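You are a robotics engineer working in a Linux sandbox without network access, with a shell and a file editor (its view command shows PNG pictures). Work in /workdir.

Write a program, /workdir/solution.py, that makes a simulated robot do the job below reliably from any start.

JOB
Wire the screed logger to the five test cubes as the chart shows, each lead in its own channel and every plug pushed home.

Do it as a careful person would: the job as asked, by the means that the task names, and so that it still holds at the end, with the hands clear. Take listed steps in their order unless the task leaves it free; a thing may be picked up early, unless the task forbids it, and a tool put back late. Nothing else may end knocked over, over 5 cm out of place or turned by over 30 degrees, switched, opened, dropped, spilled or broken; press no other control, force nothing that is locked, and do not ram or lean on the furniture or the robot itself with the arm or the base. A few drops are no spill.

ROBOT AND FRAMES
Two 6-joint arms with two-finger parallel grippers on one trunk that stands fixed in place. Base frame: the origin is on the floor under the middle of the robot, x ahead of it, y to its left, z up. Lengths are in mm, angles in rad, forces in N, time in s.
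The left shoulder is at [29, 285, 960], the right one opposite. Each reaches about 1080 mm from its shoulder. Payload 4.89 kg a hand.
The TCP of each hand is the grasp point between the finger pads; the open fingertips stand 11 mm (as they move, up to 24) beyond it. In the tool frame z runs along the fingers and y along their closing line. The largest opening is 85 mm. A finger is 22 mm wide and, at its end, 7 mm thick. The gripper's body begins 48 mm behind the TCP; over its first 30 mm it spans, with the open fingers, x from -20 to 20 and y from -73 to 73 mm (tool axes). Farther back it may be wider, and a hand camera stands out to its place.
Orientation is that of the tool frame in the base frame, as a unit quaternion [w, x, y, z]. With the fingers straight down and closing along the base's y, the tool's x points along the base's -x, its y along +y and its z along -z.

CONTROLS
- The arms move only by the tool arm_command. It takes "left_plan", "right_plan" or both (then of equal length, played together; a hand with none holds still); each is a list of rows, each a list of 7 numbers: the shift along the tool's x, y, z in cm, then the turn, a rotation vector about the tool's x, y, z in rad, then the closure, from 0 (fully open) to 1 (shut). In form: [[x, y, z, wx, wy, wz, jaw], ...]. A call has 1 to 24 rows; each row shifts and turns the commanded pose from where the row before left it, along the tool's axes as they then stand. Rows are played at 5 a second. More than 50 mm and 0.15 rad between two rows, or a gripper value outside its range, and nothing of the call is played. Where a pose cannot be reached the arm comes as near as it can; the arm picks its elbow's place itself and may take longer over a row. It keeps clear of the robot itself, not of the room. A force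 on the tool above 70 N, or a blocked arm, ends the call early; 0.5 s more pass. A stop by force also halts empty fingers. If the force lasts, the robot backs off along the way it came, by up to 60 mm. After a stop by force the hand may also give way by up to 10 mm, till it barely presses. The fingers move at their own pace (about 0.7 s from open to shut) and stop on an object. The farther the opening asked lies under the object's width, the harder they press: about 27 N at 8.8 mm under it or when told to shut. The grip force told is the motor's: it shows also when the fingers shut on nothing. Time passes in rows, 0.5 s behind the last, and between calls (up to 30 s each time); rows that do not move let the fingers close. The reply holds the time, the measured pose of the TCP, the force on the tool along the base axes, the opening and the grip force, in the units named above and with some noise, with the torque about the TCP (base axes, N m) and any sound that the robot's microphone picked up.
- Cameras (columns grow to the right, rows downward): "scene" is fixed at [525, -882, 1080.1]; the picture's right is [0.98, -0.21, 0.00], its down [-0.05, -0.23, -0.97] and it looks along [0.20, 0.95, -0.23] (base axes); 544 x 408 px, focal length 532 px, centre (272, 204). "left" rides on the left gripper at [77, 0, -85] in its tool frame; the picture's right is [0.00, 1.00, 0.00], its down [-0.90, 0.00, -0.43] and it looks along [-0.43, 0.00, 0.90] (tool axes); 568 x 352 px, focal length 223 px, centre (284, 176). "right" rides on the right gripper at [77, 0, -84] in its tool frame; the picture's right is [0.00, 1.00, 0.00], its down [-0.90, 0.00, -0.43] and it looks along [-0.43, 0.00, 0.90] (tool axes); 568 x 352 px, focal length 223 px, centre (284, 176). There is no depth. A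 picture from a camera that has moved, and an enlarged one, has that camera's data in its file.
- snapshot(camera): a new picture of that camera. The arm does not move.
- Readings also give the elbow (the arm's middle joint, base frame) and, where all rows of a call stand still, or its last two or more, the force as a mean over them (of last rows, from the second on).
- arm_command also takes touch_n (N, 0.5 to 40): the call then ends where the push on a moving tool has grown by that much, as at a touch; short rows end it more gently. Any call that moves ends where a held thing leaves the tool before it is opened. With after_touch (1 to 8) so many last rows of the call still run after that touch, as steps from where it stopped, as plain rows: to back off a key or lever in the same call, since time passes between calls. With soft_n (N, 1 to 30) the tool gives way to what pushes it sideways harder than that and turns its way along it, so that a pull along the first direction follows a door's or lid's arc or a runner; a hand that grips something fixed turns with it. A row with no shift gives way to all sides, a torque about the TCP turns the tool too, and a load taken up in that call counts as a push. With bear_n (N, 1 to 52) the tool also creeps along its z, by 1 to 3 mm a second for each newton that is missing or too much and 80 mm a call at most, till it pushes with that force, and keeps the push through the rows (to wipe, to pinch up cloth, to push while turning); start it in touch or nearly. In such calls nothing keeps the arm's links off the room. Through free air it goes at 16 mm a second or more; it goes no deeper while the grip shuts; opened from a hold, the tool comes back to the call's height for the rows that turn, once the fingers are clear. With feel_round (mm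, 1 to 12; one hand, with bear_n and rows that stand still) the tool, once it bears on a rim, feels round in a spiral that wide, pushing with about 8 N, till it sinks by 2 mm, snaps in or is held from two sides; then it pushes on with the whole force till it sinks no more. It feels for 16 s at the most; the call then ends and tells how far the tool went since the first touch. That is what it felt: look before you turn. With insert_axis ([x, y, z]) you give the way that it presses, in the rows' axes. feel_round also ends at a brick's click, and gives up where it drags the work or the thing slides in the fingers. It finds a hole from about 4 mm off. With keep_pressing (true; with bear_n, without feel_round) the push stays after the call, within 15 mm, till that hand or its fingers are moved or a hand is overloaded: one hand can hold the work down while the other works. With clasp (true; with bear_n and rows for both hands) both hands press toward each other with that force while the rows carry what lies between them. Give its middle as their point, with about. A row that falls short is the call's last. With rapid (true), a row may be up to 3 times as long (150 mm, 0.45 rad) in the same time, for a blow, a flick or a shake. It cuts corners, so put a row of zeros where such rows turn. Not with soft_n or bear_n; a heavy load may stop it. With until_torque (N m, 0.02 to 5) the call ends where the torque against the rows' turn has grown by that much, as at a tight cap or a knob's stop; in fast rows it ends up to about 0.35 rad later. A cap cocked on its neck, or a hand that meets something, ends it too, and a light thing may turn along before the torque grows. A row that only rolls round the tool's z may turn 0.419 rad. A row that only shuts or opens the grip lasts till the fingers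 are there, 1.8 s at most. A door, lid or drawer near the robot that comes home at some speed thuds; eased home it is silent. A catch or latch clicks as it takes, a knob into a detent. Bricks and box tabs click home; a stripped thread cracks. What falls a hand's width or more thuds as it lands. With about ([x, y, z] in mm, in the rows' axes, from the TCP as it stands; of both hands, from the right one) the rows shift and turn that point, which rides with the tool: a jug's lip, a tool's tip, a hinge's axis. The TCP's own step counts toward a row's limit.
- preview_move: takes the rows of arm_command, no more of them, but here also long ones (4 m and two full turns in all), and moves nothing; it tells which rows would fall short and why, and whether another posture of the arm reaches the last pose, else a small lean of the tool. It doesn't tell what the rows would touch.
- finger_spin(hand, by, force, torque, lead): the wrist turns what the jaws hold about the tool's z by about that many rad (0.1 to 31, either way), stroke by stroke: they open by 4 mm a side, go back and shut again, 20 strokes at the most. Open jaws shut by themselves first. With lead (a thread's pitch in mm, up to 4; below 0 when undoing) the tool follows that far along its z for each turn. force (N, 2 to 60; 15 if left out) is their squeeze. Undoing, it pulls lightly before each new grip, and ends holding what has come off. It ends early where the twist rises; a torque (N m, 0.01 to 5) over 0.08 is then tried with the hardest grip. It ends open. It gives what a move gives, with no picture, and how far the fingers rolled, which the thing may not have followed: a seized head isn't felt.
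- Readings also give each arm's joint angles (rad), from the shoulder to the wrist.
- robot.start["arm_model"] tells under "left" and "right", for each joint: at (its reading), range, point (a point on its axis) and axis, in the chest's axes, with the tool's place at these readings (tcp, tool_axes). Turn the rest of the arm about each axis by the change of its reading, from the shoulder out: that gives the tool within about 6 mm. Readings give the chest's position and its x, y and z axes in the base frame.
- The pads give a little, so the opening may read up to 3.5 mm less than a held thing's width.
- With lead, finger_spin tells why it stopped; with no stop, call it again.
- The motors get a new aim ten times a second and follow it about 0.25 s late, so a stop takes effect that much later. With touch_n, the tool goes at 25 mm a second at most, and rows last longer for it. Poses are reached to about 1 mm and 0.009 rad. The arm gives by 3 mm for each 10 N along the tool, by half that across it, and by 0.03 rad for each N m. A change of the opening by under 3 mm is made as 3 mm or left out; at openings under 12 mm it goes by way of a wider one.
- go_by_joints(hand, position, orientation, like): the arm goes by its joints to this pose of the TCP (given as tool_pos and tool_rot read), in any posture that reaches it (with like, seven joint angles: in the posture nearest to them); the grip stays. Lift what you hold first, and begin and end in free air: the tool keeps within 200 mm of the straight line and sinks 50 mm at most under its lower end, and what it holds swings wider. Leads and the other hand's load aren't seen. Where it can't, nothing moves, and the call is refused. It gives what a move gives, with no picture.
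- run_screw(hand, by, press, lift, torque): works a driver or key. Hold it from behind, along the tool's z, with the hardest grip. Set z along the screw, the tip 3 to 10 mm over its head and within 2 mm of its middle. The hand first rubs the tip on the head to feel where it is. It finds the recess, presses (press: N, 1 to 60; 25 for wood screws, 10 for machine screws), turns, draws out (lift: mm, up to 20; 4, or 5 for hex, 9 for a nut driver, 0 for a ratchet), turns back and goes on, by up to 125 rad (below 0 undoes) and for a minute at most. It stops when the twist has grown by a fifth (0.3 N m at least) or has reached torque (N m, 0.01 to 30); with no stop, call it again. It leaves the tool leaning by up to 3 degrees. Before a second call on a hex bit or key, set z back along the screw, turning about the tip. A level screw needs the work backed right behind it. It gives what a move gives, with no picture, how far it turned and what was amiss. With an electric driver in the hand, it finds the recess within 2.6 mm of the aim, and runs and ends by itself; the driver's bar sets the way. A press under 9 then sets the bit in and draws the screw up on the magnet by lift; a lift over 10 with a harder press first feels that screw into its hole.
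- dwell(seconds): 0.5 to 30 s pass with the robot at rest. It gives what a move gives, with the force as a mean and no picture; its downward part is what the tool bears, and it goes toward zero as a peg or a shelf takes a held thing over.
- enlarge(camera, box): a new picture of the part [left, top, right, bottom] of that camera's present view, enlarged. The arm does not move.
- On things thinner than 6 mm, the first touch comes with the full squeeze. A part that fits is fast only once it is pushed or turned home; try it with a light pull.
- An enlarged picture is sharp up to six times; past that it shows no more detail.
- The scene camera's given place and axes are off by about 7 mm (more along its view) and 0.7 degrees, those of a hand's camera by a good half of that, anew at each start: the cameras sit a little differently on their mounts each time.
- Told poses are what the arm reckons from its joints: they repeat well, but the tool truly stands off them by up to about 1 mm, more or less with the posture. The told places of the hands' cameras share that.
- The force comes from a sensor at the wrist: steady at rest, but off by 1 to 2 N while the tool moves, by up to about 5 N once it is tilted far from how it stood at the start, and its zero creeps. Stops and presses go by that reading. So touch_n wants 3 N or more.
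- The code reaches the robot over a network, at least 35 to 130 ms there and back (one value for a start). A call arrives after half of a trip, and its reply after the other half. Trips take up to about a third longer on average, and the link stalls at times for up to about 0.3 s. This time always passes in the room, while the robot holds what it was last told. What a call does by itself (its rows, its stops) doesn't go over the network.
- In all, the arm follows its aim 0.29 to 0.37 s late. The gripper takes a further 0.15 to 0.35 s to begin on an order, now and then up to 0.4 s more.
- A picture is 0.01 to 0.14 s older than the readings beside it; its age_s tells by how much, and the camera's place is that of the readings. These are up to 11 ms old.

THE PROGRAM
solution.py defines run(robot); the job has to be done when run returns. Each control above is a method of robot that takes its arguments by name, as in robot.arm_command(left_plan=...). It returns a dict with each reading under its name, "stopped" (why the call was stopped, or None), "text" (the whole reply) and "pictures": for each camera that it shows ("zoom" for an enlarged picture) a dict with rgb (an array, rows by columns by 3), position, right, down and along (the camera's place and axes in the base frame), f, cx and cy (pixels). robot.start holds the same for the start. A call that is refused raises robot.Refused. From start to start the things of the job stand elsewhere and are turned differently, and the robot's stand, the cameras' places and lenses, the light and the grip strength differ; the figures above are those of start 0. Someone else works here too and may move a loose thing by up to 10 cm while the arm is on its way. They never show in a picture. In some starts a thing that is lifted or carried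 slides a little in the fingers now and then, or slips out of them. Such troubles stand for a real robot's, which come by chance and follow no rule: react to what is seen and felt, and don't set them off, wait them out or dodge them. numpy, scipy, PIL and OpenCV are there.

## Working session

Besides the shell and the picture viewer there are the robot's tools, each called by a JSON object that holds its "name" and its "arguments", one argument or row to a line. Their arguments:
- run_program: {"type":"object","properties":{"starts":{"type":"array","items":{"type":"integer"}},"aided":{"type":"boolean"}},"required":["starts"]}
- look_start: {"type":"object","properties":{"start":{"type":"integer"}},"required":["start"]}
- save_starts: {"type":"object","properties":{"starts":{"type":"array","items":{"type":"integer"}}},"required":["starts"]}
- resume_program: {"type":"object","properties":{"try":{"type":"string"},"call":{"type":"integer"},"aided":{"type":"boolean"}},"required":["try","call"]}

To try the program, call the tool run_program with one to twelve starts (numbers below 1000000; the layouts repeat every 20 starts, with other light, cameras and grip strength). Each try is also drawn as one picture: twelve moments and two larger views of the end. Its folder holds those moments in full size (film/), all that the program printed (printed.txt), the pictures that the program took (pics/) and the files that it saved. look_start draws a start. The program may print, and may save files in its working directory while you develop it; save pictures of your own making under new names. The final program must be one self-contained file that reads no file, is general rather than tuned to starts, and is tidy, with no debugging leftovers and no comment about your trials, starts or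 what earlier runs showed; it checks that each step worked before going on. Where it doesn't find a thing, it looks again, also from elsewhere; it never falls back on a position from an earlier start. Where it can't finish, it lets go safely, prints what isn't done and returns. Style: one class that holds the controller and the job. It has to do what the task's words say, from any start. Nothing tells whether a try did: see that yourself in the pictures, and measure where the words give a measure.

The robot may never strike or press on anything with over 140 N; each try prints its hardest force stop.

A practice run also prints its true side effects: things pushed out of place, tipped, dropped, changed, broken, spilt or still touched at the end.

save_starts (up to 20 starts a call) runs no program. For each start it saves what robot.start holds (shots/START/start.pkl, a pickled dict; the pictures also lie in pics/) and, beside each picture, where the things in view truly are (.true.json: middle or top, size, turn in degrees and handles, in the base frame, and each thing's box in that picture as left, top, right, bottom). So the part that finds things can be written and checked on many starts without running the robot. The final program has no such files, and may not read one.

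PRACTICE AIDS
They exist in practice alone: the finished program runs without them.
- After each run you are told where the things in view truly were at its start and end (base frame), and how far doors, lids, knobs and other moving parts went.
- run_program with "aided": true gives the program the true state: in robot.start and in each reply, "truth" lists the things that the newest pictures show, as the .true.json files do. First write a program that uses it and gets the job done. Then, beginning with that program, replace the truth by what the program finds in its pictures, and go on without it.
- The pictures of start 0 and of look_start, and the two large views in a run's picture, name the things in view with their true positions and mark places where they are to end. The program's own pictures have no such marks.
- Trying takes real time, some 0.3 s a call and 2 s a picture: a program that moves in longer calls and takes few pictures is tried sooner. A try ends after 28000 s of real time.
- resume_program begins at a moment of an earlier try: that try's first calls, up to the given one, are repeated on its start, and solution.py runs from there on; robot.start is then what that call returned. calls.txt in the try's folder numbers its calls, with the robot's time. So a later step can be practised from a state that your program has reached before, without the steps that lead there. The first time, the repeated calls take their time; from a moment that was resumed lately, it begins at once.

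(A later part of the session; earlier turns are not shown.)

```bash
cd /workdir && cat src/d_job.py
```

```text
# ---------------------------------------------------------------- the job

class Wiring:
    """Moves the arms, looks through their cameras and wires the logger. A step that does not
    work raises RuntimeError, and the job then goes on from a new look at the bench."""

    def __init__(self, robot):
        self.robot = robot
        self.readings = robot.start
        self.openings = dict.fromkeys(SIDE, WIDEST)
        self.camera_errors = {hand: np.zeros(6) for hand in SIDE}
        self.cameras = {}
        for hand in SIDE:
            view, (place, axes) = self.view_of(hand, robot.start["pictures"][hand]), self.pose(hand)
            view.told_place, view.told_axes = (view.told_place - place) @ axes, axes.T @ view.told_axes
            self.cameras[hand] = view
        self.aims = {hand: self.pose(hand)[0] for hand in SIDE}
        self.held = None
        self.sounds = ""
        self.cubes, self.channels = [], []
        self.face = self.bench = None

    # ------------------------------------------------------------ moving

    def pose(self, hand):
        w, x, y, z = self.readings[f"{hand}_tool_rot"]
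        return np.array(self.readings[f"{hand}_tool_pos"], float), Rotation.from_quat([x, y, z, w]).as_matrix()

    def rows(self, hand, poses, step, turn=0.12):
        """Rows that lead the tool along straight lines through the poses."""
        rows, place, axes = [], self.aims[hand], self.pose(hand)[1]
        for goal, goal_axes in poses:
            twist = Rotation.from_matrix(axes.T @ goal_axes).as_rotvec()
            count = int(max(np.linalg.norm(goal - place) / step, np.linalg.norm(twist) / turn)) + 1
            for done in range(count):
                shift = (goal - place) @ axes @ Rotation.from_rotvec(twist * done / count).as_matrix()
                rows.append([*(shift / count / 10).tolist(), *(twist / count).tolist(), self.closure(hand)])
            place, axes = goal, goal_axes
        return rows

    def closure(self, hand):
        return float(1 - self.openings[hand] / WIDEST)

    def play(self, hand, rows, **limits):
        """Play the rows; tells whether a touch ended them."""
        for first in range(0, len(rows), 24):
            self.readings = self.robot.arm_command(**{f"{hand}_plan": rows[first:first + 24]}, **limits)
            self.sounds += " ".join(line for line in self.readings["text"].splitlines() if line.startswith("heard"))
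            stop = self.readings["stopped"]
            if stop:
                self.aims[hand] = self.pose(hand)[0]
            if stop and limits and "as much as was asked" in stop:
                return True
            if stop:
                raise RuntimeError(f"the {hand} hand was stopped ({stop})")
        return False

    def move(self, hand, *poses, step=40, **limits):
        """Go through the poses and come to rest; tells whether a touch ended the move. The arm
        stops a little off its aim each time, so the aim is kept apart from the measured place."""
        if self.play(hand, self.rows(hand, poses, step) + [[0.0] * 6 + [self.closure(hand)]], **limits):
            return True
        miss = self.pose(hand)[0] - poses[-1][0]
        self.aims[hand] = poses[-1][0] + miss * (0.4 if np.linalg.norm(miss) < 2.5 else 1.0)
        return False

    def shift(self, hand, by, step, **limits):
        return self.move(hand, (self.aims[hand] + by, self.pose(hand)[1]), step=step, **limits)

    def travel(self, hand, place, axes):
        """Go to a pose by a way that leads over everything on the bench."""
        (start, start_axes), poses = self.pose(hand), []
        floor = self.bench + TRAVEL_HEIGHT
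        if start[2] < floor:
            poses.append((start + start_axes[:, 2] * (floor - start[2]) / start_axes[2, 2], start_axes))
        if place[2] < floor:
            poses.append((place + axes[:, 2] * (floor - place[2]) / axes[2, 2], axes))
        self.move(hand, *poses, (place, axes))

    def park(self, hand):
        place = np.array([560.0, 420.0 * SIDE[hand], 1020.0])
        if np.linalg.norm(self.pose(hand)[0] - place) > 30:
            self.travel(hand, place, hand_axes(0.0, 0.2))

    def take_turn(self, hand):
        """Make room for a hand by parking the other one."""
        for other in SIDE.keys() - {hand}:
            self.park(other)
        return hand

    def set_opening(self, hand, opening):
        self.openings[hand] = opening
        self.play(hand, [[0.0] * 6 + [self.closure(hand)]] * 2)
        return self.readings[f"{hand}_opening"]

    def reaches(self, hand, *poses):
        rows = self.rows(hand, poses, np.inf, np.inf)
        return "would fall short" not in self.robot.preview_move(**{f"{hand}_plan": rows})["text"]

    # ------------------------------------------------------------ looking

    def view_of(self, hand, picture):
        axes = np.stack([picture[key] for key in ("right", "down", "along")], axis=1)
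        view = SimpleNamespace(hand=hand, rgb=np.asarray(picture["rgb"], np.float32), f=picture["f"],
                               centre=np.array([picture["cx"], picture["cy"]]) - 0.5, shades=None, smooth=None,
                               told_place=np.array(picture["position"], float),
                               told_axes=Rotation.from_matrix(axes).as_matrix())
        mount(view, self.camera_errors[hand])
        return view

    def look(self, hand, points=None, margin=0.0):
        """A new picture; with points, one that is enlarged to them and a margin in mm."""
        if points is None:
            return self.view_of(hand, self.robot.snapshot(camera=hand)["pictures"][hand])
        camera, (place, axes) = SimpleNamespace(**vars(self.cameras[hand])), self.pose(hand)
        camera.told_place, camera.told_axes = place + axes @ camera.told_place, axes @ camera.told_axes
        mount(camera, self.camera_errors[hand])
        points = np.reshape(points, (-1, 3))
        pixels, size = project(camera, points), np.array(camera.rgb.shape[1::-1])
        extent = np.ptp(pixels, axis=0) + 2 * margin / pixel_size(camera, points.mean(axis=0))
        half = size * np.clip(np.max(extent / size), 1 / 6, 1) / 2
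        middle = np.clip((pixels.min(axis=0) + pixels.max(axis=0)) / 2, half, size - half)
        box = np.round(np.r_[middle - half, middle + half]).astype(int).tolist()
        return self.view_of(hand, self.robot.enlarge(camera=hand, box=box)["pictures"]["zoom"])

    def aim_camera(self, hand, place, axes):
        """Bring the camera to a place, with the tool's axes as given and the fingers out of the way."""
        self.travel(self.take_turn(hand), place - axes @ CAMERA_PLACE, axes)
        self.set_opening(hand, WIDEST)

    @staticmethod
    def hand_near(place):
        return "left" if place[1] > 0 else "right"

    # ------------------------------------------------------------ getting to know the bench

    def find_sockets(self):
        """Rough places of the cubes' sockets and then the channels, each from left to right."""
        for ahead, aside, height in ((620, 230, 1020), (560, 180, 1060), (660, 300, 1040), (520, 260, 980)):
            views = []
            for hand, side in SIDE.items():
                self.move(hand, (np.array([ahead, side * aside, height], float), hand_axes(0.0, 0.52)))
                views.append(self.look(hand))
            collars = pair_collars(*views)
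            if len(collars) != 5:
                continue
            matches = [match_socket(view, np.median(collars, axis=0), 0.0, "channels", (300, 15), 1.0)
                       for view in views]
            if min(score for _, score in matches) > 0.5:
                middle = cross_rays([(view, point) for view, (point, _) in zip(views, matches)])
                return np.r_[collars, middle + np.outer(np.arange(2, -3, -1), [0, CHANNEL_PITCH, 0])], views
        raise RuntimeError("the sockets were not found")

    def calibrate(self):
        """Look at the sockets from many sides, to learn their places and how the cameras sit."""
        points, views = self.find_sockets()
        self.bench = np.median(points[:, 2]) - SOCKET_HEIGHT
        middle = points[7]
        for hand, side in SIDE.items():
            self.take_turn(hand)
            aside = np.clip(side * middle[1] + 90, 40, 200)
            for back, out, up, yaw, tilt, roll in CALIBRATION_VIEWS:
                place = np.array([middle[0] - back, side * (aside + out), middle[2] + up])
                self.travel(hand, place, hand_axes(side * yaw, tilt, roll))
                self.set_opening(hand, WIDEST)
                views.append(self.look(hand))
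        for search in (14, 4):
            sights = []
            for view, (index, point) in itertools.product(views, enumerate(points)):
                found, score = match_socket(view, point, 0.0, "collar" if index < 5 else "disc", search)
                if score > 0.8:
                    sights.append((view, index, project(view, found)))
            self.camera_errors, points, misfit = adjust_cameras(sights, points)
            for view in views:
                mount(view, self.camera_errors[view.hand])
        if misfit > 1.5 or len(sights) < 40:
            raise RuntimeError("the views of the sockets do not agree")
        self.face, self.bench = np.median(points[:, 0]), np.median(points[:, 2]) - SOCKET_HEIGHT
        sockets = [SimpleNamespace(place=point, yaw=0.0, colour=None, label=None, state="empty") for point in points]
        self.cubes, self.channels = sockets[:5], sockets[5:]

    def inspect_cube(self, cube):
        """Measure a cube's place and turn, and read its label."""
        hand = self.hand_near(cube.place)
        for offset, margin in (([-170, 0, 170], 48), ([-190, 30, 170], 70), ([-240, -30, 240], 150)):
            self.aim_camera(hand, cube.place + offset, hand_axes(0.0, 0.38))
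            view = self.look(hand, cube.place, margin)
            point, score = match_socket(view, cube.place, cube.yaw, "collar", margin - 25)
            if score > 0.7:
                cube.place = at_height(view, project(view, point), cube.place[2])
                cube.yaw = face_yaw(view, cube.place)
                cube.label = read_label(view, cube.place, cube.yaw)
                if cube.label:
                    return
        raise RuntimeError("a cube was not found")

    def square_cube(self, cube):
        """Slide a cube back against the batten, so that it stays put under the push of a plug."""
        hand, axes = self.hand_near(cube.place), hand_axes(0.0, 0.45)
        for _ in range(3):
            if abs(cube.yaw) < 0.035 and cube.place[0] > self.face - 2:
                return
            corner = axes @ [-FINGER_HALF_WIDTH, 0, FINGER_REACH]
            start = cube.place - corner - [16, 0, 2]
            self.openings[self.take_turn(hand)] = 40.0
            self.travel(hand, start + 40 * UP, axes)
            if self.move(hand, (start, axes), touch_n=5):
                raise RuntimeError("something is in the way before a cube")
            self.shift(hand, [self.face + 20 - cube.place[0], 0, 0], 2, touch_n=16)
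            self.shift(hand, [-12, 0, 0], 10)
            self.inspect_cube(cube)

    def learn_chart(self):
        """Read the chart and give each socket the colour of its lead."""
        logger = self.channels[2].place
        hand = self.hand_near(logger)
        for offset in ([-130, 0, 420], [-170, 90, 360], [-170, -90, 360], [-260, 0, 480]):
            self.aim_camera(hand, logger + offset, hand_axes(0.0, 0.8))
            view = self.look(hand)
            bars = chart_bars(view)
            if bars is None:
                continue
            ends = np.array(list(bars.values()))
            pixels = np.concatenate([ends[:, 0], ends[:, 0] + 2.15 * (ends[:, 1] - ends[:, 0])])
            chart = read_chart(self.look(hand, view.place + 400 * ray(view, pixels), 50))
            order = chart and match_words([name for _, name in chart], [cube.label for cube in self.cubes])
            if order:
                for channel, (colour, _), index in zip(self.channels, chart, order):
                    channel.colour = self.cubes[index].colour = colour
                return
        raise RuntimeError("the chart could not be read")

    # ------------------------------------------------------------ choosing the next plug

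    def look_over_bench(self, attempt):
        """Views from above of the strip of bench before the sockets; each attempt has its own."""
        sides = [socket.place[1] for socket in self.cubes + self.channels]
        low, high = min(sides) - 140, max(sides) + 140
        views = []
        for hand, side in SIDE.items():
            middle = (low + high) / 2 + side * (high - low) / 4
            wider = 60 * min(attempt, 2)
            strip = lattice([self.face - 245 - wider, self.face], middle + np.array([-215 - wider, 215 + wider]),
                            [self.bench])
            camera = np.array([self.face - 125, middle + (0, 45, -45)[attempt % 3], self.bench + 335 + wider])
            self.aim_camera(hand, camera, hand_axes(0.0, -0.12))
            views.append(self.look(hand, strip))
            self.park(hand)
        return views

    def check_socket(self, socket, view):
        """Whether the socket's plug is "home" or stands "proud", or the socket is "empty"."""
        ahead = frame(socket.yaw)[:, 0]
        home = np.r_[socket.place - BARREL_END * ahead, socket.yaw, 0.0, 1.0]
        fits = [fit_plug([view], socket.colour, home - np.r_[gap * ahead, 0, 0, 0], home,
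                         [20, 2, 0.2, 0.05, 0.02, 0.01], (2.5, 2.0, 1.5)) for gap in (0, 4, 8, 12)]
        pose, met = max(fits, key=lambda fit: fit[1])
        likeness = plug_likeness(view, shades(view, self.bench), socket.colour, pose[None, :3], frame(pose[3:4]))[0]
        if met < 0.45 or likeness < 0.3:
            return "empty"
        return "home" if (home - pose)[:3] @ ahead < 2.5 else "proud"

    def inspect_socket(self, socket):
        hand = self.hand_near(socket.place)
        self.aim_camera(hand, socket.place + [-110, 0, 190], hand_axes(0.0, 0.2))
        socket.state = self.check_socket(socket, self.look(hand, socket.place - [22, 0, 0], 38))

    def loose_plugs(self, views):
        """The plugs that lie on the bench, each with the socket that it is meant for."""
        sockets, plugs = self.cubes + self.channels, []
        for colour in COLOURS:
            free = sorted((s for s in sockets if s.colour == colour and s.state == "empty"), key=lambda s: s.place[1])
            taken = [s.place - [BARREL_END, 0, 0] for s in sockets if s.colour == colour and s.state != "empty"]
            found = []
            for view in views if free else ():
                images = [at_height(view, project(view, place), self.bench + PLUG_RADIUS) for place in taken]
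                found += find_plugs(view, self.bench, colour, lambda place: place[0] < self.face - 8
                                    and all(np.linalg.norm(place - image) > 24 for image in images))
            best = sorted(distinct_plugs(found)[:len(free)], key=lambda plug: plug.pose[1])
            if len(best) < len(free):
                free = sorted(free, key=lambda s: sum(abs(s.place[1] - plug.pose[1]) for plug in best))
            for plug, socket in zip(best, free):
                plug.socket = socket
                plugs.append(plug)
        return plugs

    def cost(self, plug, plugs):
        """How awkward it is to take this plug next."""
        ends = [s for s in self.cubes + self.channels if s.colour == plug.colour]
        low, high = sorted(s.place[1] for s in ends)
        covered = sum(low - 15 < other.pose[1] < high + 15 for other in plugs if other.colour != plug.colour)
        begun = any(s.state != "empty" for s in ends)
        return (12 * finger_clutter(plug.view, self.bench, plug) + 0.5 * covered - begun + 1.5 * plug.socket.setbacks
                + 3 * (1 - plug.score) + abs(plug.pose[1] - plug.socket.place[1]) / 500)

    def choose_hand(self, pose, socket):
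        """The hand, and its tilt, that reaches both the plug and the socket."""
        hands = sorted(SIDE, key=lambda hand: -SIDE[hand] * (pose[1] + 2 * socket.place[1]))
        for tilt, hand in itertools.product(GRIP_TILTS, hands):
            beyond = np.r_[socket.place + [-5, 0, 0], socket.yaw, 0.0]
            if self.reaches(hand, grip_pose(pose, tilt, 60), grip_pose(pose, tilt), grip_pose(beyond, tilt, 30),
                            grip_pose(beyond, tilt)):
                return hand, tilt
        raise RuntimeError("no hand reaches both the plug and its socket")

    # ------------------------------------------------------------ handling a plug

    def measure_plug(self, hand, plug, tilt):
        """Close-ups from straight above the grip and from behind, which leave the hand over the plug."""
        axes = grip_pose(plug.pose, tilt)[1]
        self.aim_camera(hand, plug.pose[:3] - 200 * axes[:, 2], axes)
        above = self.look(hand, plug.pose[:3], 42)
        found = find_plugs(above, self.bench, plug.colour, lambda place: np.linalg.norm(place - plug.pose[:3]) < 25)
        if not found:
            raise RuntimeError(f"the {plug.colour} plug is not where it was seen")
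        pose, _ = fit_plug([above], plug.colour, found[0].pose, found[0].pose, [20, 20, 2, 0.5, 0.05, 0.03])
        self.openings[hand] = GRIP_OPENING
        self.travel(hand, *grip_pose(pose, tilt, 70))
        behind = self.look(hand, pose[:3], 30)
        fits = []
        for rise in (0, 3, 6, 10):
            start = np.r_[at_height(above, project(above, pose[:3]), self.bench + PLUG_RADIUS + rise), pose[3:]]
            fits.append(fit_plug([above, behind], plug.colour, start, pose, [20, 20, 5, 0.5, 0.1, 0.03]))
        pose, met = max(fits, key=lambda fit: fit[1])
        if met < 0.55:
            raise RuntimeError(f"the {plug.colour} plug is not where it was seen")
        plug.pose, plug.view = pose, above

    def grip(self, hand, plug, tilt):
        place, axes = grip_pose(plug.pose, tilt)
        down = axes[:, 2]
        if self.move(hand, (place - 18 * down, axes), step=10, touch_n=5):
            raise RuntimeError("the fingers met something over the plug")
        self.move(hand, (place - 16 * down, axes))
        if self.move(hand, (place - 5 * down, axes), (place + 2.5 * down, axes), step=1.5, touch_n=3.5):
            self.shift(hand, -0.8 * down, 1)
        if (place - self.pose(hand)[0]) @ down > 5.5:
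            raise RuntimeError("the fingers did not get down beside the plug")
        if abs(self.set_opening(hand, 0.0) - 2 * PLUG_RADIUS) > 1.2:
            raise RuntimeError("the fingers did not close on the plug alone")
        place, axes = self.pose(hand)
        offset = (plug.pose[:3] - place) @ axes * [1, 0, 1]
        self.held = SimpleNamespace(hand=hand, offset=offset, axis=unit(frame(*plug.pose[3:5])[:, 0] @ axes * [1, 0, 1]))

    def held_pose(self):
        place, axes = self.pose(self.held.hand)
        return np.r_[place + axes @ self.held.offset, heading(axes @ self.held.axis), 1.0]

    def holding(self, place, yaw):
        """The tool's pose that has the held plug level at a place."""
        axes = frame(yaw) @ frame(*self.held_pose()[3:5]).T @ self.pose(self.held.hand)[1]
        return place - axes @ self.held.offset, axes

    def carry(self, goal, yaw):
        """Take the held plug to a place, over the plugs that are already in."""
        start = self.held_pose()
        lifted = [np.r_[min(place[0], self.face - PIN_END - 12), place[1], self.bench + CARRY_HEIGHT]
                  for place in (start, goal)]
        poses = self.holding(lifted[0], start[3]), self.holding(lifted[1], yaw), self.holding(goal, yaw)
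        if self.move(self.held.hand, *poses, step=10, touch_n=7):
            raise RuntimeError("the lead is caught")

    def sight_held(self, colour, other):
        """Look how the plug sits in the fingers; the view also takes in another point."""
        hand, prior = self.held.hand, self.held_pose()
        if abs(self.readings[f"{hand}_opening"] - 2 * PLUG_RADIUS) > 2:
            raise RuntimeError("the plug has left the fingers")
        ahead = frame(*prior[3:5])[:, 0]
        view = self.look(hand, [prior[:3] + BOOT[0][0] * ahead, other], 6)
        spread = [4, 2, 2, 0.02, 0.08, 0.02]
        pose, met = fit_plug([view], colour, prior, prior, spread, gripped=True)
        if met < 0.75:
            starts = [prior + np.r_[slide * ahead, 0, pitch, 0] for slide in span(-12, 12, 4) for pitch in span(-0.4, 0.4, 0.2)]
            pose, met = max([(pose, met + 0.03)] + [fit_plug([view], colour, start, start, spread, gripped=True) for start in starts],
                            key=lambda fit: fit[1])
        if met < 0.45:
            raise RuntimeError("the plug cannot be made out in the fingers")
        place, axes = self.pose(hand)
        self.held.offset, self.held.axis = (pose[:3] - place) @ axes, frame(*pose[3:5])[:, 0] @ axes
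        return view

    def find_hole(self, socket):
        """Rest the pin on the face under the socket, where a picture shows the way from one to
        the other free of any error in depth. Gives the plug's place with the pin at the hole."""
        hand, ahead = self.held.hand, frame(socket.yaw)[:, 0]
        under = socket.place - PIN_END * ahead - FEEL_DROP * UP
        self.move(hand, self.holding(under - 5 * ahead, socket.yaw), step=4, touch_n=4)
        if not self.move(hand, self.holding(under + 8 * ahead, socket.yaw), step=0.8, touch_n=3):
            raise RuntimeError("the pin did not meet the face")
        view = self.sight_held(socket.colour, socket.place + 4 * UP)
        pose = self.held_pose()
        tip = plug_points(pose, np.array([PIN_END, 0, 0]))
        guess = socket.place + ahead * ((tip - socket.place) @ ahead)
        hole, score = match_socket(view, guess, socket.yaw, "rim", 6, 0.1)
        if score < 0.4:
            raise RuntimeError("the socket cannot be made out")
        return pose[:3] + hole - tip

    def insert(self, socket):
        hand, ahead = self.held.hand, frame(socket.yaw)[:, 0]
        self.carry(socket.place - (PIN_END + 12) * ahead - FEEL_DROP * UP, socket.yaw)
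        self.sight_held(socket.colour, socket.place)
        for _ in range(3):
            mouth = self.find_hole(socket)
            self.shift(hand, -3 * ahead, 3)
            axes = self.pose(hand)[1]
            place = mouth - axes @ self.held.offset
            self.move(hand, (place - 2 * ahead, axes), step=4)
            self.move(hand, (place + 5.5 * ahead, axes), step=0.8, touch_n=10)
            if (self.pose(hand)[0] - place) @ ahead > 2.5:
                break
            self.shift(hand, -5 * ahead, 3)
        else:
            raise RuntimeError("the pin did not go in")
        self.sounds = ""
        for depth in (15.5, 18.5):
            self.move(hand, (place + depth * ahead, axes), step=1.5, touch_n=26)
            if "snap" in self.sounds:
                break
        socket.state = "home" if "snap" in self.sounds else "proud"
        self.let_go(hand)

    def let_go(self, hand):
        self.held = None
        self.set_opening(hand, max(self.openings[hand], GRIP_OPENING + 2))
        self.shift(hand, -45 * self.pose(hand)[1][:, 2], 15)

    def lay_down(self):
        """Put the held plug on the bench, clear of the sockets."""
        hand, pose = self.held.hand, self.held_pose()
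        place, axes = self.pose(hand)
        place[0] -= max(0.0, pose[0] - (self.face - 90))
        self.move(hand, (place, axes), step=5, touch_n=7)
        self.shift(hand, (self.bench + PLUG_RADIUS - 3 - pose[2]) * UP, 3, touch_n=3.5)
        self.let_go(hand)

    def press_home(self, socket):
        """Push a plug that stands proud by the shoulder behind its barrel."""
        ahead = frame(socket.yaw)[:, 0]
        behind = np.r_[socket.place - (2 * BARREL_END + 26) * ahead, socket.yaw, 0.0]
        hand, tilt = self.choose_hand(behind, socket)
        self.openings[self.take_turn(hand)] = GRIP_OPENING
        self.travel(hand, *grip_pose(behind, tilt, 50))
        if self.move(hand, grip_pose(behind, tilt), step=5, touch_n=4):
            raise RuntimeError("the fingers met something behind the plug")
        self.set_opening(hand, 9.0)
        self.shift(hand, 22 * ahead, 1.5, touch_n=28)
        self.shift(hand, -3 * ahead, 3)
        self.let_go(hand)

    def plug_in(self, plug):
        for hand in SIDE:
            self.park(hand)
        hand, tilt = self.choose_hand(plug.pose, plug.socket)
        self.measure_plug(hand, plug, tilt)
        self.grip(hand, plug, tilt)
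        self.insert(plug.socket)

    def get_clear(self):
        """Let go safely of whatever is held and park both hands."""
        if self.held:
            self.lay_down()
        for hand in SIDE:
            if self.openings[hand] < GRIP_OPENING:
                self.let_go(hand)
            self.park(hand)

    # ------------------------------------------------------------ the whole job

    def prepare(self):
        self.calibrate()
        for cube in self.cubes:
            self.inspect_cube(cube)
            self.square_cube(cube)
        self.learn_chart()

    def wire(self):
        sockets, fruitless = self.cubes + self.channels, 0
        for socket in sockets:
            socket.setbacks = 0
        for _ in range(MOST_ROUNDS):
            views = self.look_over_bench(fruitless)
            for socket in sockets:
                view = min(views, key=lambda view: abs(view.place[1] - socket.place[1]))
                if self.check_socket(socket, view) != socket.state:
                    self.inspect_socket(socket)
            if all(socket.state == "home" for socket in sockets) or fruitless > 5:
                return
            proud = [socket for socket in sockets if socket.state == "proud"]
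            plugs = self.loose_plugs(views)
            fruitless = 0 if proud or plugs else fruitless + 1
            try:
                if proud:
                    socket = proud[0]
                    self.press_home(socket)
                elif plugs:
                    plug = min(plugs, key=lambda plug: self.cost(plug, plugs))
                    socket = plug.socket
                    self.plug_in(plug)
            except RuntimeError as setback:
                print(f"Trying again: {setback}.")
                socket.setbacks += 1
            self.get_clear()

    def run(self):
        self.prepare()
        self.wire()


def run(robot):
    Wiring(robot).run()
```

```bash
cd /workdir && cat src/b_sock.py && cat dev/wrap.py dev/lib.py dev/build.sh dev/mont.py dev/t5.py && ls runs && ls runs/010* | head -20
```

```text
# ---------------------------------------------------------------- sockets

def match_socket(view, guess, yaw, kind, search, step=0.5):
    """Find a socket's "collar", "disc" or "rim", or all five "channels", on the face through
    guess. Gives the point and the score of the match."""
    if not in_picture(view, project(view, guess), 6):
        return guess, 0.0
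    half = {"collar": 19.0, "disc": 13.0, "rim": 5.0, "channels": 13.0}[kind]
    offsets = np.arange(-2, 3) * CHANNEL_PITCH if kind == "channels" else np.zeros(1)
    wide, high = np.broadcast_to(search, 2)
    half_wide = half + offsets[-1]
    grid = face_grid(guess, yaw, span(-half_wide - wide, half_wide + wide, step),
                     -span(-half - high, half + high, step))
    red, green, blue = np.moveaxis(pick(view.rgb, project(view, grid)), -1, 0)
    across, up = np.meshgrid(span(-half_wide, half_wide, step), span(-half, half, step))
    radius = np.min([np.hypot(across - offset, up) for offset in offsets], axis=0)
    soft = max(step, pixel_size(view, guess))

    def disc(size):
        return 0.5 - 0.5 * np.tanh((radius - size) / soft)

    if kind == "collar":
        image, template = red - (green + blue) / 2, disc(COLLAR_RADIUS) - disc(DISC_RADIUS)
    elif kind == "rim":
        grey = np.minimum(np.minimum(red, green), blue)
        image = cv2.morphologyEx(grey, cv2.MORPH_TOPHAT, np.ones((round(1.6 / step),) * 2))
        template = disc(RIM_RADIUS + 0.35) - disc(RIM_RADIUS - 0.35)
    else:
        image, template = green - 0.6 * red, -disc(DISC_RADIUS)
    scores = cv2.matchTemplate(image, template.astype(np.float32), cv2.TM_CCOEFF_NORMED)
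    row, column = np.unravel_index(scores.argmax(), scores.shape)
    if not (0 < row < scores.shape[0] - 1 and 0 < column < scores.shape[1] - 1):
        return guess, 0.0
    across, up = peak(scores[row], column) * step - wide, high - peak(scores[:, column], row) * step
    return guess - across * frame(yaw)[:, 1] + up * UP, float(scores[row, column])


def find_collars(view):
    """Rough places of the cubes' orange collars in a view; their size gives the distance."""
    red, green, blue = np.moveaxis(view.rgb, -1, 0)
    orange = blur((red - green - 2 * np.maximum(0, blue - green)) / (red + 30), 3)
    found = []
    for pixel in local_maxima(orange, 13, 0.08)[:40]:
        direction = ray(view, pixel)
        if direction[0] < 0.2 or any(np.linalg.norm(project(view, p) - pixel) < 12 for p in found):
            continue
        point, score = max((match_socket(view, view.place + direction * distance, 0.0, "collar", 12, 1.0)
                            for distance in np.geomspace(180, 800, 30)), key=lambda match: match[1])
        if score > 0.85 and all(np.linalg.norm(project(view, p) - project(view, point)) > 6 for p in found):
            found.append(point)
    return found


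def pair_collars(first, second):
    """Places of the collars that two views show, from left to right."""
    ones, others = find_collars(first), find_collars(second)
    if not ones or not others:
        return []
    gaps = np.linalg.norm((np.array(ones)[:, None] - np.array(others)) * [0.5, 1, 0.5], axis=-1)
    pairs = [(i, j) for i, j in zip(*linear_sum_assignment(np.minimum(gaps, 50))) if gaps[i, j] < 50]
    if not pairs:
        return []
    places = [cross_rays([(first, ones[i]), (second, others[j])]) for i, j in pairs]
    height = np.median(places, axis=0)[2]
    for view, points, paired in zip((first, second), (ones, others), zip(*pairs)):
        places += [at_height(view, project(view, point), height) for i, point in enumerate(points)
                   if i not in paired and abs(point[2] - height) < 45]
    return sorted((p for p in places if abs(p[2] - height) < 15), key=lambda p: -p[1])


def face_yaw(view, socket):
    """The turn of a cube's face: that at which its edges and its label lie level."""
    yaws = np.radians(span(-40, 40, 0.5))
    sharpness = []
    for yaw in yaws:
        grid = face_grid(socket, yaw, span(-31, 31, 0.5), span(-40, 40, 0.25))
        profile = pick(view.rgb, project(view, grid)).mean(axis=(1, 2))
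        sharpness.append(np.sum(np.diff(profile) ** 2))
    return yaws[0] + peak(sharpness, int(np.argmax(sharpness))) * (yaws[1] - yaws[0])


def adjust_cameras(sights, points):
    """Fit both cameras' mounting errors and the points to sights (view, point's index, pixel)."""
    hands = np.array([list(SIDE).index(view.hand) for view, _, _ in sights])
    indices = np.array([index for _, index, _ in sights])
    places = np.array([view.told_place for view, _, _ in sights])
    axes = np.array([view.told_axes for view, _, _ in sights])
    bearings = np.array([(pixel - view.centre) / view.f for view, _, pixel in sights])
    spread = np.r_[np.tile([3.5, 3.5, 3.5, 0.006, 0.006, 0.006], 2), np.full(points.size, 30.0)]
    start = np.r_[np.zeros(12), points.ravel()]

    def residuals(x):
        errors, fitted = x[:12].reshape(2, 6), x[12:].reshape(-1, 3)
        local = np.einsum("nij,ni->nj", axes, fitted[indices] - places) - errors[hands, :3]
        local = Rotation.from_rotvec(-errors[hands, 3:]).apply(local)
        return np.r_[(local[:, :2] / local[:, 2:] - bearings).ravel() / 0.001, (x - start) / spread]

    fit = least_squares(residuals, start, loss="soft_l1", x_scale=spread)
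    return dict(zip(SIDE, fit.x[:12].reshape(2, 6))), fit.x[12:].reshape(-1, 3), np.median(np.abs(fit.fun))


# ---------------------------------------------------------------- chart and labels

def tint(rgb, colour):
    """How strongly the pixels have one of the four hues, from 0 to 1."""
    red, green, blue = np.moveaxis(rgb, -1, 0)
    excess = {"red": (red - np.maximum(green, blue) - np.abs(green - blue)) / 0.4,
              "yellow": (np.minimum(red, green) - blue - np.abs(red - 1.15 * green)) / 0.35,
              "blue": (blue - np.maximum(red, green)) / 0.32,
              "green": (green - np.maximum(red, blue)) / 0.3}[colour]
    return np.clip(excess / (rgb.max(axis=-1) + 15), 0, 1)


def balanced(view):
    """The picture without its colour cast, taking the most common colour for grey."""
    pixels = view.rgb[::3, ::3].reshape(-1, 3)
    top, bottom = pixels.max(axis=1), pixels.min(axis=1)
    greys = pixels[(top > 60) & (top < 250) & (top - bottom < 0.25 * top)]
    if len(greys) < 200:
        return view.rgb
    cast = np.median(greys / greys.mean(axis=1, keepdims=True), axis=0)
    return (view.rgb / cast).astype(np.float32)


def chart_bars(view):
    """The two ends of each coloured bar of the chart, as pixels: the reader's left one first."""
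    rgb, choices = balanced(view), []
    for colour in COLOURS[:4]:
        count, labels, stats, _ = cv2.connectedComponentsWithStats((tint(rgb, colour) > 0.5).astype(np.uint8))
        bars = []
        for label in np.argsort(-stats[1:, cv2.CC_STAT_AREA])[:6] + 1:
            pixels = np.argwhere(labels == label)[:, ::-1].astype(float)
            if len(pixels) < 30:
                continue
            spreads, directions = np.linalg.eigh(np.cov(pixels.T))
            if spreads[1] > 25 * spreads[0]:
                half = directions[:, 1] * np.sqrt(3 * spreads[1])
                ends = [pixels.mean(axis=0) - half, pixels.mean(axis=0) + half]
                bars.append(sorted(ends, key=lambda end: -ray(view, end)[1]))
        choices.append(bars)

    def disorder(bars):
        bars = np.array(bars)
        along = bars[:, 1] - bars[:, 0]
        length = np.linalg.norm(along, axis=1).mean()
        return (along.std(axis=0).sum() + (bars.mean(axis=1) @ unit(along[0])).std()) / length

    best = min(itertools.product(*choices), key=disorder, default=None)
    return dict(zip(COLOURS, np.array(best))) if best and disorder(best) < 0.3 else None


def word_shape(grey, least):
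    """The dark lettering in a crop, scaled to a fixed box, and its width over its height."""
    paper = cv2.morphologyEx(grey, cv2.MORPH_CLOSE, np.ones((len(grey) // 2,) * 2))
    ink = 1 - grey / np.maximum(paper, 1)
    _, labels, stats, _ = cv2.connectedComponentsWithStats((ink > 0.5 * np.percentile(ink, 98)).astype(np.uint8))
    left, top, width, height = stats[1:, :4].T
    letters = (height > least) & (top > 0) & (top + height < len(grey))
    letters &= (left > 0) & (left + width < grey.shape[1])
    if not letters.any():
        return None
    box = ink[top[letters].min():(top + height)[letters].max(), left[letters].min():(left + width)[letters].max()]
    shape = blur(cv2.resize(box, (120, 20), interpolation=cv2.INTER_AREA), 1.0)
    return unit((shape - shape.mean()).ravel()), box.shape[1] / box.shape[0]


def read_chart(view):
    """The chart's rows from the top down, each as a colour and the shape of its cube's name."""
    bars = chart_bars(view)
    if bars is None:
        return None
    order = sorted(bars, key=lambda colour: -ray(view, bars[colour].mean(axis=0))[2])
    ends = np.array([bars[colour] for colour in order]).reshape(-1, 2)
    length, pitch, best = 240, 64, None
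    for gap in range(5):
        flat = np.array([(x, (row + 1) * pitch) for row in range(5) if row != gap for x in (0, length)], float)
        warp = cv2.findHomography(flat, ends)[0]
        misfit = np.abs(cv2.perspectiveTransform(flat[None], warp)[0] - ends).max()
        if misfit > 0.03 * np.linalg.norm(ends[1] - ends[0]):
            continue
        sheet = cv2.warpPerspective(view.rgb.mean(axis=-1), warp, (int(2.15 * length), 6 * pitch),
                                    flags=cv2.INTER_LINEAR | cv2.WARP_INVERSE_MAP)
        middle = (gap + 1) * pitch
        profile = np.percentile(sheet[middle - 16:middle + 17, 10:length - 10], 75, axis=1)
        outline = profile[13:20].min() - max(profile[:13].min(), profile[20:].min())
        if best is None or outline > best[0]:
            best = outline, gap, sheet
    if best is None:
        return None
    _, gap, sheet = best
    order.insert(gap, "white")
    words = [word_shape(sheet[row * pitch + 24:row * pitch + 94, length + 6:], 12) for row in range(5)]
    return list(zip(order, words)) if all(words) else None


def read_label(view, socket, yaw):
    grid = face_grid(socket, yaw, span(-34, 34, 0.25), -span(-32, -17, 0.25))
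    return word_shape(pick(view.rgb, project(view, grid)).mean(axis=-1), 14)


def match_words(names, labels):
    """Which label goes with each name, or None where that is in doubt."""
    scores = np.array([[name[0] @ label[0] for label in labels] for name in names])
    totals = sorted((scores[range(5), order].sum(), order) for order in itertools.permutations(range(5)))
    order = totals[-1][1]
    return order if totals[-1][0] - totals[-2][0] > 0.2 and scores[range(5), order].min() > 0.4 else None




# ================================================================ development only
import pickle, time, traceback
np.set_printoptions(precision=1, suppress=True, linewidth=200)
_fit_plug, _match_socket = fit_plug, match_socket
LAST = {}


def fit_plug(views, *a, **k):
    r = _fit_plug(views, *a, **k)
    LAST.setdefault('fits', []).append((views, r))
    return r


def match_socket(view, guess, yaw, kind, *a, **k):
    r = _match_socket(view, guess, yaw, kind, *a, **k)
    LAST[kind] = (view, r)
    return r


class Dev(Wiring):
    n = 0
    verbose = VERBOSE

    def __init__(self, robot):
        self.lines = open('log.txt', 'w'); self.truth = None; self.calls = 0
        super().__init__(robot)

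    def log(self, *a, show=False):
        t = f"[{self.calls} t{self.readings['t']:.0f}] " + ' '.join(f'{x:.2f}' if isinstance(x, float) else str(x) for x in a)
        self.lines.write(t + '\n'); self.lines.flush()
        if show or self.verbose: print(t)

    def save(self, name, view, poses=(), points=()):
        im = np.clip(view.rgb, 0, 255).astype(np.uint8).copy()
        for pose in poses:
            pts = plug_outline(view, pose)[0][::3]
            for u in project(view, plug_points(pose, np.r_[pts, [[PIN_END, 0, 0]]])):
                cv2.circle(im, (int(u[0] * 8), int(u[1] * 8)), 6, (255, 0, 255), -1, cv2.LINE_AA, 3)
        for p in points:
            u = project(view, p); cv2.circle(im, (int(u[0] * 8), int(u[1] * 8)), 14, (0, 255, 255), -1, cv2.LINE_AA, 3)
        self.n += 1
        cv2.imwrite(f'd{self.calls:04d}_{self.n % 10}{name}.jpg', im[::-1, ::-1, ::-1])

    def view_of(self, hand, picture):
        v = super().view_of(hand, picture); self.lastview = v; return v

    def look(self, hand, *a, **k):
        v = super().look(hand, *a, **k); self.calls += 1
        self.lines.write(f'   look {self.calls} {hand} {self.camera_errors[hand].round(4).tolist()}\n')
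        return v

    def reaches(self, *a):
        self.calls += 1; return super().reaches(*a)

    def play(self, hand, rows, **k):
        self.calls += (len(rows) + 23) // 24
        try:
            return super().play(hand, rows, **k)
        finally:
            r = self.readings
            extra = [l for l in r['text'].splitlines() if not l.startswith(('left', 'right', 'chest', 't:', 'stopped', 'truth'))]
            self.lines.write(f"   {self.calls} t{r['t']} {hand} n={len(rows)} {k} pos {r[hand+'_tool_pos']} F {r[hand+'_ft_force']} op {r[hand+'_opening']} {(r['stopped'] or '')[:60]} {' | '.join(extra)[:300]}\n")

    def true_plug(self, colour, near):
        T = [t for t in self.readings.get('truth') or [] if t['name'] == colour + ' plug']
        if not T: return None
        t = min(T, key=lambda t: np.linalg.norm(np.array(t['centre']) - near[:3]))
        a = np.radians(t['yaw'] + 90)
        return np.r_[np.array(t['centre']) - 2 * frame(a)[:, 0], np.degrees(wrap(a)), t.get('tilt', 90)]

    def calibrate(self):
        super().calibrate()
        self.log('cal face', self.face, 'bench', self.bench, 'y0', self.channels[2].place[1])

    def inspect_cube(self, cube):
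        try: super().inspect_cube(cube)
        except RuntimeError: self.save('cube', self.lastview); raise
        self.log('cube', cube.place, 'yaw', float(np.degrees(cube.yaw)), 'dx', float(cube.place[0] - self.face))

    def learn_chart(self):
        try: super().learn_chart()
        finally: self.save('chart', self.lastview)
        got = ''.join(s.colour[0] for s in self.cubes + self.channels)
        self.log('chart', got, show=got != 'rygwbrybgw')

    def check_socket(self, socket, views):
        LAST['fits'] = []
        r = super().check_socket(socket, views)
        v, (pose, met) = max(LAST['fits'], key=lambda f: f[1][1])
        like = plug_likeness(v[0], shades(v[0], self.bench), socket.colour, pose[None, :3], frame(pose[3:4]))[0]
        self.lines.write(f'      socket {socket.colour} {r} met {met:.2f} like {like:.2f} gap {socket.place[0]-15-pose[0]:.1f}\n')
        if socket.state != r or v[0].f > 600: self.log('SOCKET', 'near' if v[0].f > 600 else 'far', socket.colour, socket.state, '->', r, met, float(like), float(socket.place[0]-15-pose[0])); self.save('sock', v[0], [pose])
        return r

    def loose_plugs(self, views):
        P = super().loose_plugs(views)
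        for v in views: self.save('top', v, [p.pose for p in P])
        S = self.cubes + self.channels
        self.log('state', ''.join(s.state[0] for s in S), ' '.join(f'{p.colour[0]}{p.score:.2f}/{finger_clutter(p.view, self.bench, p):.2f}/{np.degrees(p.pose[3]):.0f}' for p in P))
        if len(P) != sum(s.state == 'empty' for s in S): self.log('MISSING plugs', len(P))
        return P

    def choose_hand(self, pose, socket):
        r = super().choose_hand(pose, socket); self.log('hand', *r, socket.colour, pose[:3], float(np.degrees(pose[3])), '->', socket.place); return r

    def measure_plug(self, hand, plug, tilt):
        LAST['fits'] = []
        try: super().measure_plug(hand, plug, tilt)
        finally:
            if len(LAST['fits']) > 1:
                views, (pose, met) = max(LAST['fits'][1:], key=lambda f: f[1][1])
                for v in views: self.save('near', v, [pose])
                self.log('plug', pose[:3], np.degrees(pose[3:5]), float(pose[5]), 'met', met, 'clutter', finger_clutter(views[0], self.bench, plug), 'true', self.true_plug(plug.colour, pose))
            else: self.save('near', self.lastview)

    def grip(self, hand, plug, tilt):
        try: super().grip(hand, plug, tilt)
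        finally:
            place, axes = grip_pose(plug.pose, tilt)
            self.log('grip miss(tool)', (self.pose(hand)[0] - place) @ axes, 'op', self.readings[hand + '_opening'], 'force', self.readings[hand + '_grip_force'])

    def sight_held(self, colour, other):
        LAST['fits'] = []; before = self.held.offset.copy(), self.held.axis.copy()
        try: return super().sight_held(colour, other)
        finally:
            if LAST['fits']:
                views, (pose, met) = max(LAST['fits'], key=lambda f: f[1][1])
                self.save('held', views[0], [pose])
                self.log('held', self.held.offset, 'd', self.held.offset - before[0], 'ang', np.degrees(pose[3:5]), float(pose[5]), 'met', met, len(LAST['fits']), 'true-est', None if self.true_plug(colour, pose) is None else self.true_plug(colour, pose) - np.r_[pose[:3], 0, 0])

    def find_hole(self, socket):
        LAST.pop('rim', None)
        try:
            r = super().find_hole(socket); self.log('hole by', r - self.held_pose()[:3], 'vs survey', LAST['rim'][1][0] - socket.place, 'score', LAST['rim'][1][1]); return r
        finally:
            if 'rim' in LAST: self.save('rim', LAST['rim'][0], points=[LAST['rim'][1][0]])

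    def insert(self, socket):
        super().insert(socket); self.log('inserted', socket.colour, self.sounds or 'NO SNAP', show=not self.sounds)

    def get_clear(self):
        self.lines.write('get_clear\n'); super().get_clear()

    def plug_in(self, plug):
        try: super().plug_in(plug)
        except RuntimeError as e: self.log('SETBACK', plug.colour, e); raise


def run(robot):
    job = Dev(robot); t = time.time()
    job.run()
    job.log('END', ''.join(s.state[0] for s in job.cubes + job.channels), 'setbacks', sum(s.setbacks for s in job.cubes + job.channels), 'real', round(time.time() - t), show=True)
import sys,pickle,glob,time
sys.path.insert(0,'/workdir/dev')
from show import mont
exec(''.join(open(f).read() for f in sorted(glob.glob('/workdir/src/[abc]_*.py'))))
np.set_printoptions(precision=2,suppress=True,linewidth=200)
def mkview(p,hand,err=np.zeros(6)):
    v=SimpleNamespace(hand=hand,rgb=np.asarray(p['rgb'],np.float32),told_place=np.array(p['position']),told_axes=Rotation.from_matrix(np.stack([p['right'],p['down'],p['along']],1)).as_matrix(),f=p['f'],centre=np.array([p['cx'],p['cy']])-.5,shades=None,smooth=None)
    mount(v,err); return v
def draw_plug(v,pose,colour=None,im=None):
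    if im is None: im=np.clip(v.rgb,0,255).astype(np.uint8).copy()
    pts,n,b=plug_outline(v,pose)
    for u in project(v,plug_points(pose,np.r_[pts,[[PIN_END,0,0]]])): cv2.circle(im,(int(u[0]*8),int(u[1]*8)),6,(255,0,255),-1,cv2.LINE_AA,3)
    return im
import json,re
from PIL import Image
def load_view(run,n):
    looks=[int(x) for x in re.findall(r'look (\d+) ',open(run+'/log.txt').read())]
    files=sorted(x for x in glob.glob(f'{run}/pics/*.json') if 'true' not in x and '/000_' not in x)
    f=files[looks.index(n)]
    p=json.load(open(f)); p['rgb']=np.array(Image.open(f[:-4]+'png').convert('RGB'))
    m=re.search(rf'look {n} (\w+) (\[.*\])',open(run+'/log.txt').read())
    return mkview(p,m[1],np.array(json.loads(m[2])))
def nums(s): return np.array([float(x) for x in re.findall(r'-?\d+\.?\d*',s)])
#!/bin/bash
# build.sh [final|quiet|verbose]
cd /workdir
python - "$1" <<'P'
import sys,glob
parts=[open(f).read().strip('\n') for f in sorted(glob.glob('src/[a-z]_*.py'))]
s='\n\n\n'.join(parts)+'\n'
if sys.argv[1]!='final': s+=f"\nVERBOSE = {sys.argv[1]=='verbose'}\n"+open('dev/wrap.py').read()
compile(s,'solution.py','exec'); open('solution.py','w').write(s); print(len(s.splitlines()),'lines')
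P
import sys
from PIL import Image, ImageDraw
out=sys.argv[1]; cols=int(sys.argv[2]); fs=sys.argv[3:]
ims=[Image.open(f).convert('RGB') for f in fs]
w=max(i.width for i in ims); h=max(i.height for i in ims)
W=Image.new('RGB',(w*cols,h*((len(ims)+cols-1)//cols)))
for k,(i,f) in enumerate(zip(ims,fs)):
    ImageDraw.Draw(i).text((3,3),f.split('/')[-1],fill=(255,0,255))
    W.paste(i,((k%cols)*w,(k//cols)*h))
W.save(out)
from lib import *
run='/workdir/runs/009_start0'; ims=[]
L=open(run+'/log.txt').read().splitlines()
for i,l in enumerate(L):
    if '] hand ' in l: col=l.split()[5]
    if ' pos [' in l: tcp=nums(l.split('pos')[1])[:3]
    if '] held' in l:
        n=int(nums(l)[0]); v=load_view(run,n)
        C=np.array([[0,1,0],[-.9025,0,-.4308],[-.4308,0,.9025]]).T
        A=v.told_axes@C.T
        x=nums(l.split('held')[1]); off=x[:3]; true=tcp+A@off+nums(l.split('true-est')[1])[:3]
        prior=np.r_[tcp+A@[-2,0,20],0,0,1]
        if x[7]<-10: continue
        p,q=fit_plug([v],col,prior,prior,[4,2,2,.02,.08,.02],gripped=True)
        print(n,col,v.hand,(p[:3]-tcp)@A,np.degrees(p[3:5]),round(p[5],3),round(q,2),'true-est',true-p[:3])
        im=draw_plug(v,p)[::-1,::-1]; ims.append(im[:,190:390])
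mont(ims[::2],8,'/workdir/tmp/v.png')
002_start1
003_start0
004_start0
005_start0
006_start0
007_start0
007_start1
007_start2
007_start3
007_start4
007_start5
007_start6
007_start7
007_start8
007_start9
008_start0
009_start0
010_start1
010_start2
010_start3
010_start4
010_start5
010_start6
010_start8
010_start9
runs/010_start1:
calls.txt
d0073_1chart.jpg
d0082_2top.jpg
d0082_3top.jpg
d0088_4near.jpg
d0088_5near.jpg
d0095_6held.jpg
d0098_7held.jpg
d0098_8rim.jpg
d0114_0top.jpg
d0114_9top.jpg
d0120_1near.jpg
d0120_2near.jpg
d0127_3held.jpg
d0130_4held.jpg
d0130_5rim.jpg
d0145_6top.jpg
d0145_7top.jpg
d0151_8near.jpg
```

```bash
cd /workdir && mkdir -p tmp && for s in 1 3 5 8; do ls runs/010_start$s/d*top.jpg | head -2; done; python dev/mont.py tmp/m.png 2 $(for s in 1 3 5 8 9; do ls runs/010_start$s/d*top.jpg | head -2; done)
```

```text
runs/010_start1/d0082_2top.jpg
runs/010_start1/d0082_3top.jpg
runs/010_start3/d0078_2top.jpg
runs/010_start3/d0078_3top.jpg
runs/010_start5/d0085_2top.jpg
runs/010_start5/d0085_3top.jpg
runs/010_start8/d0078_2top.jpg
runs/010_start8/d0078_3top.jpg
```

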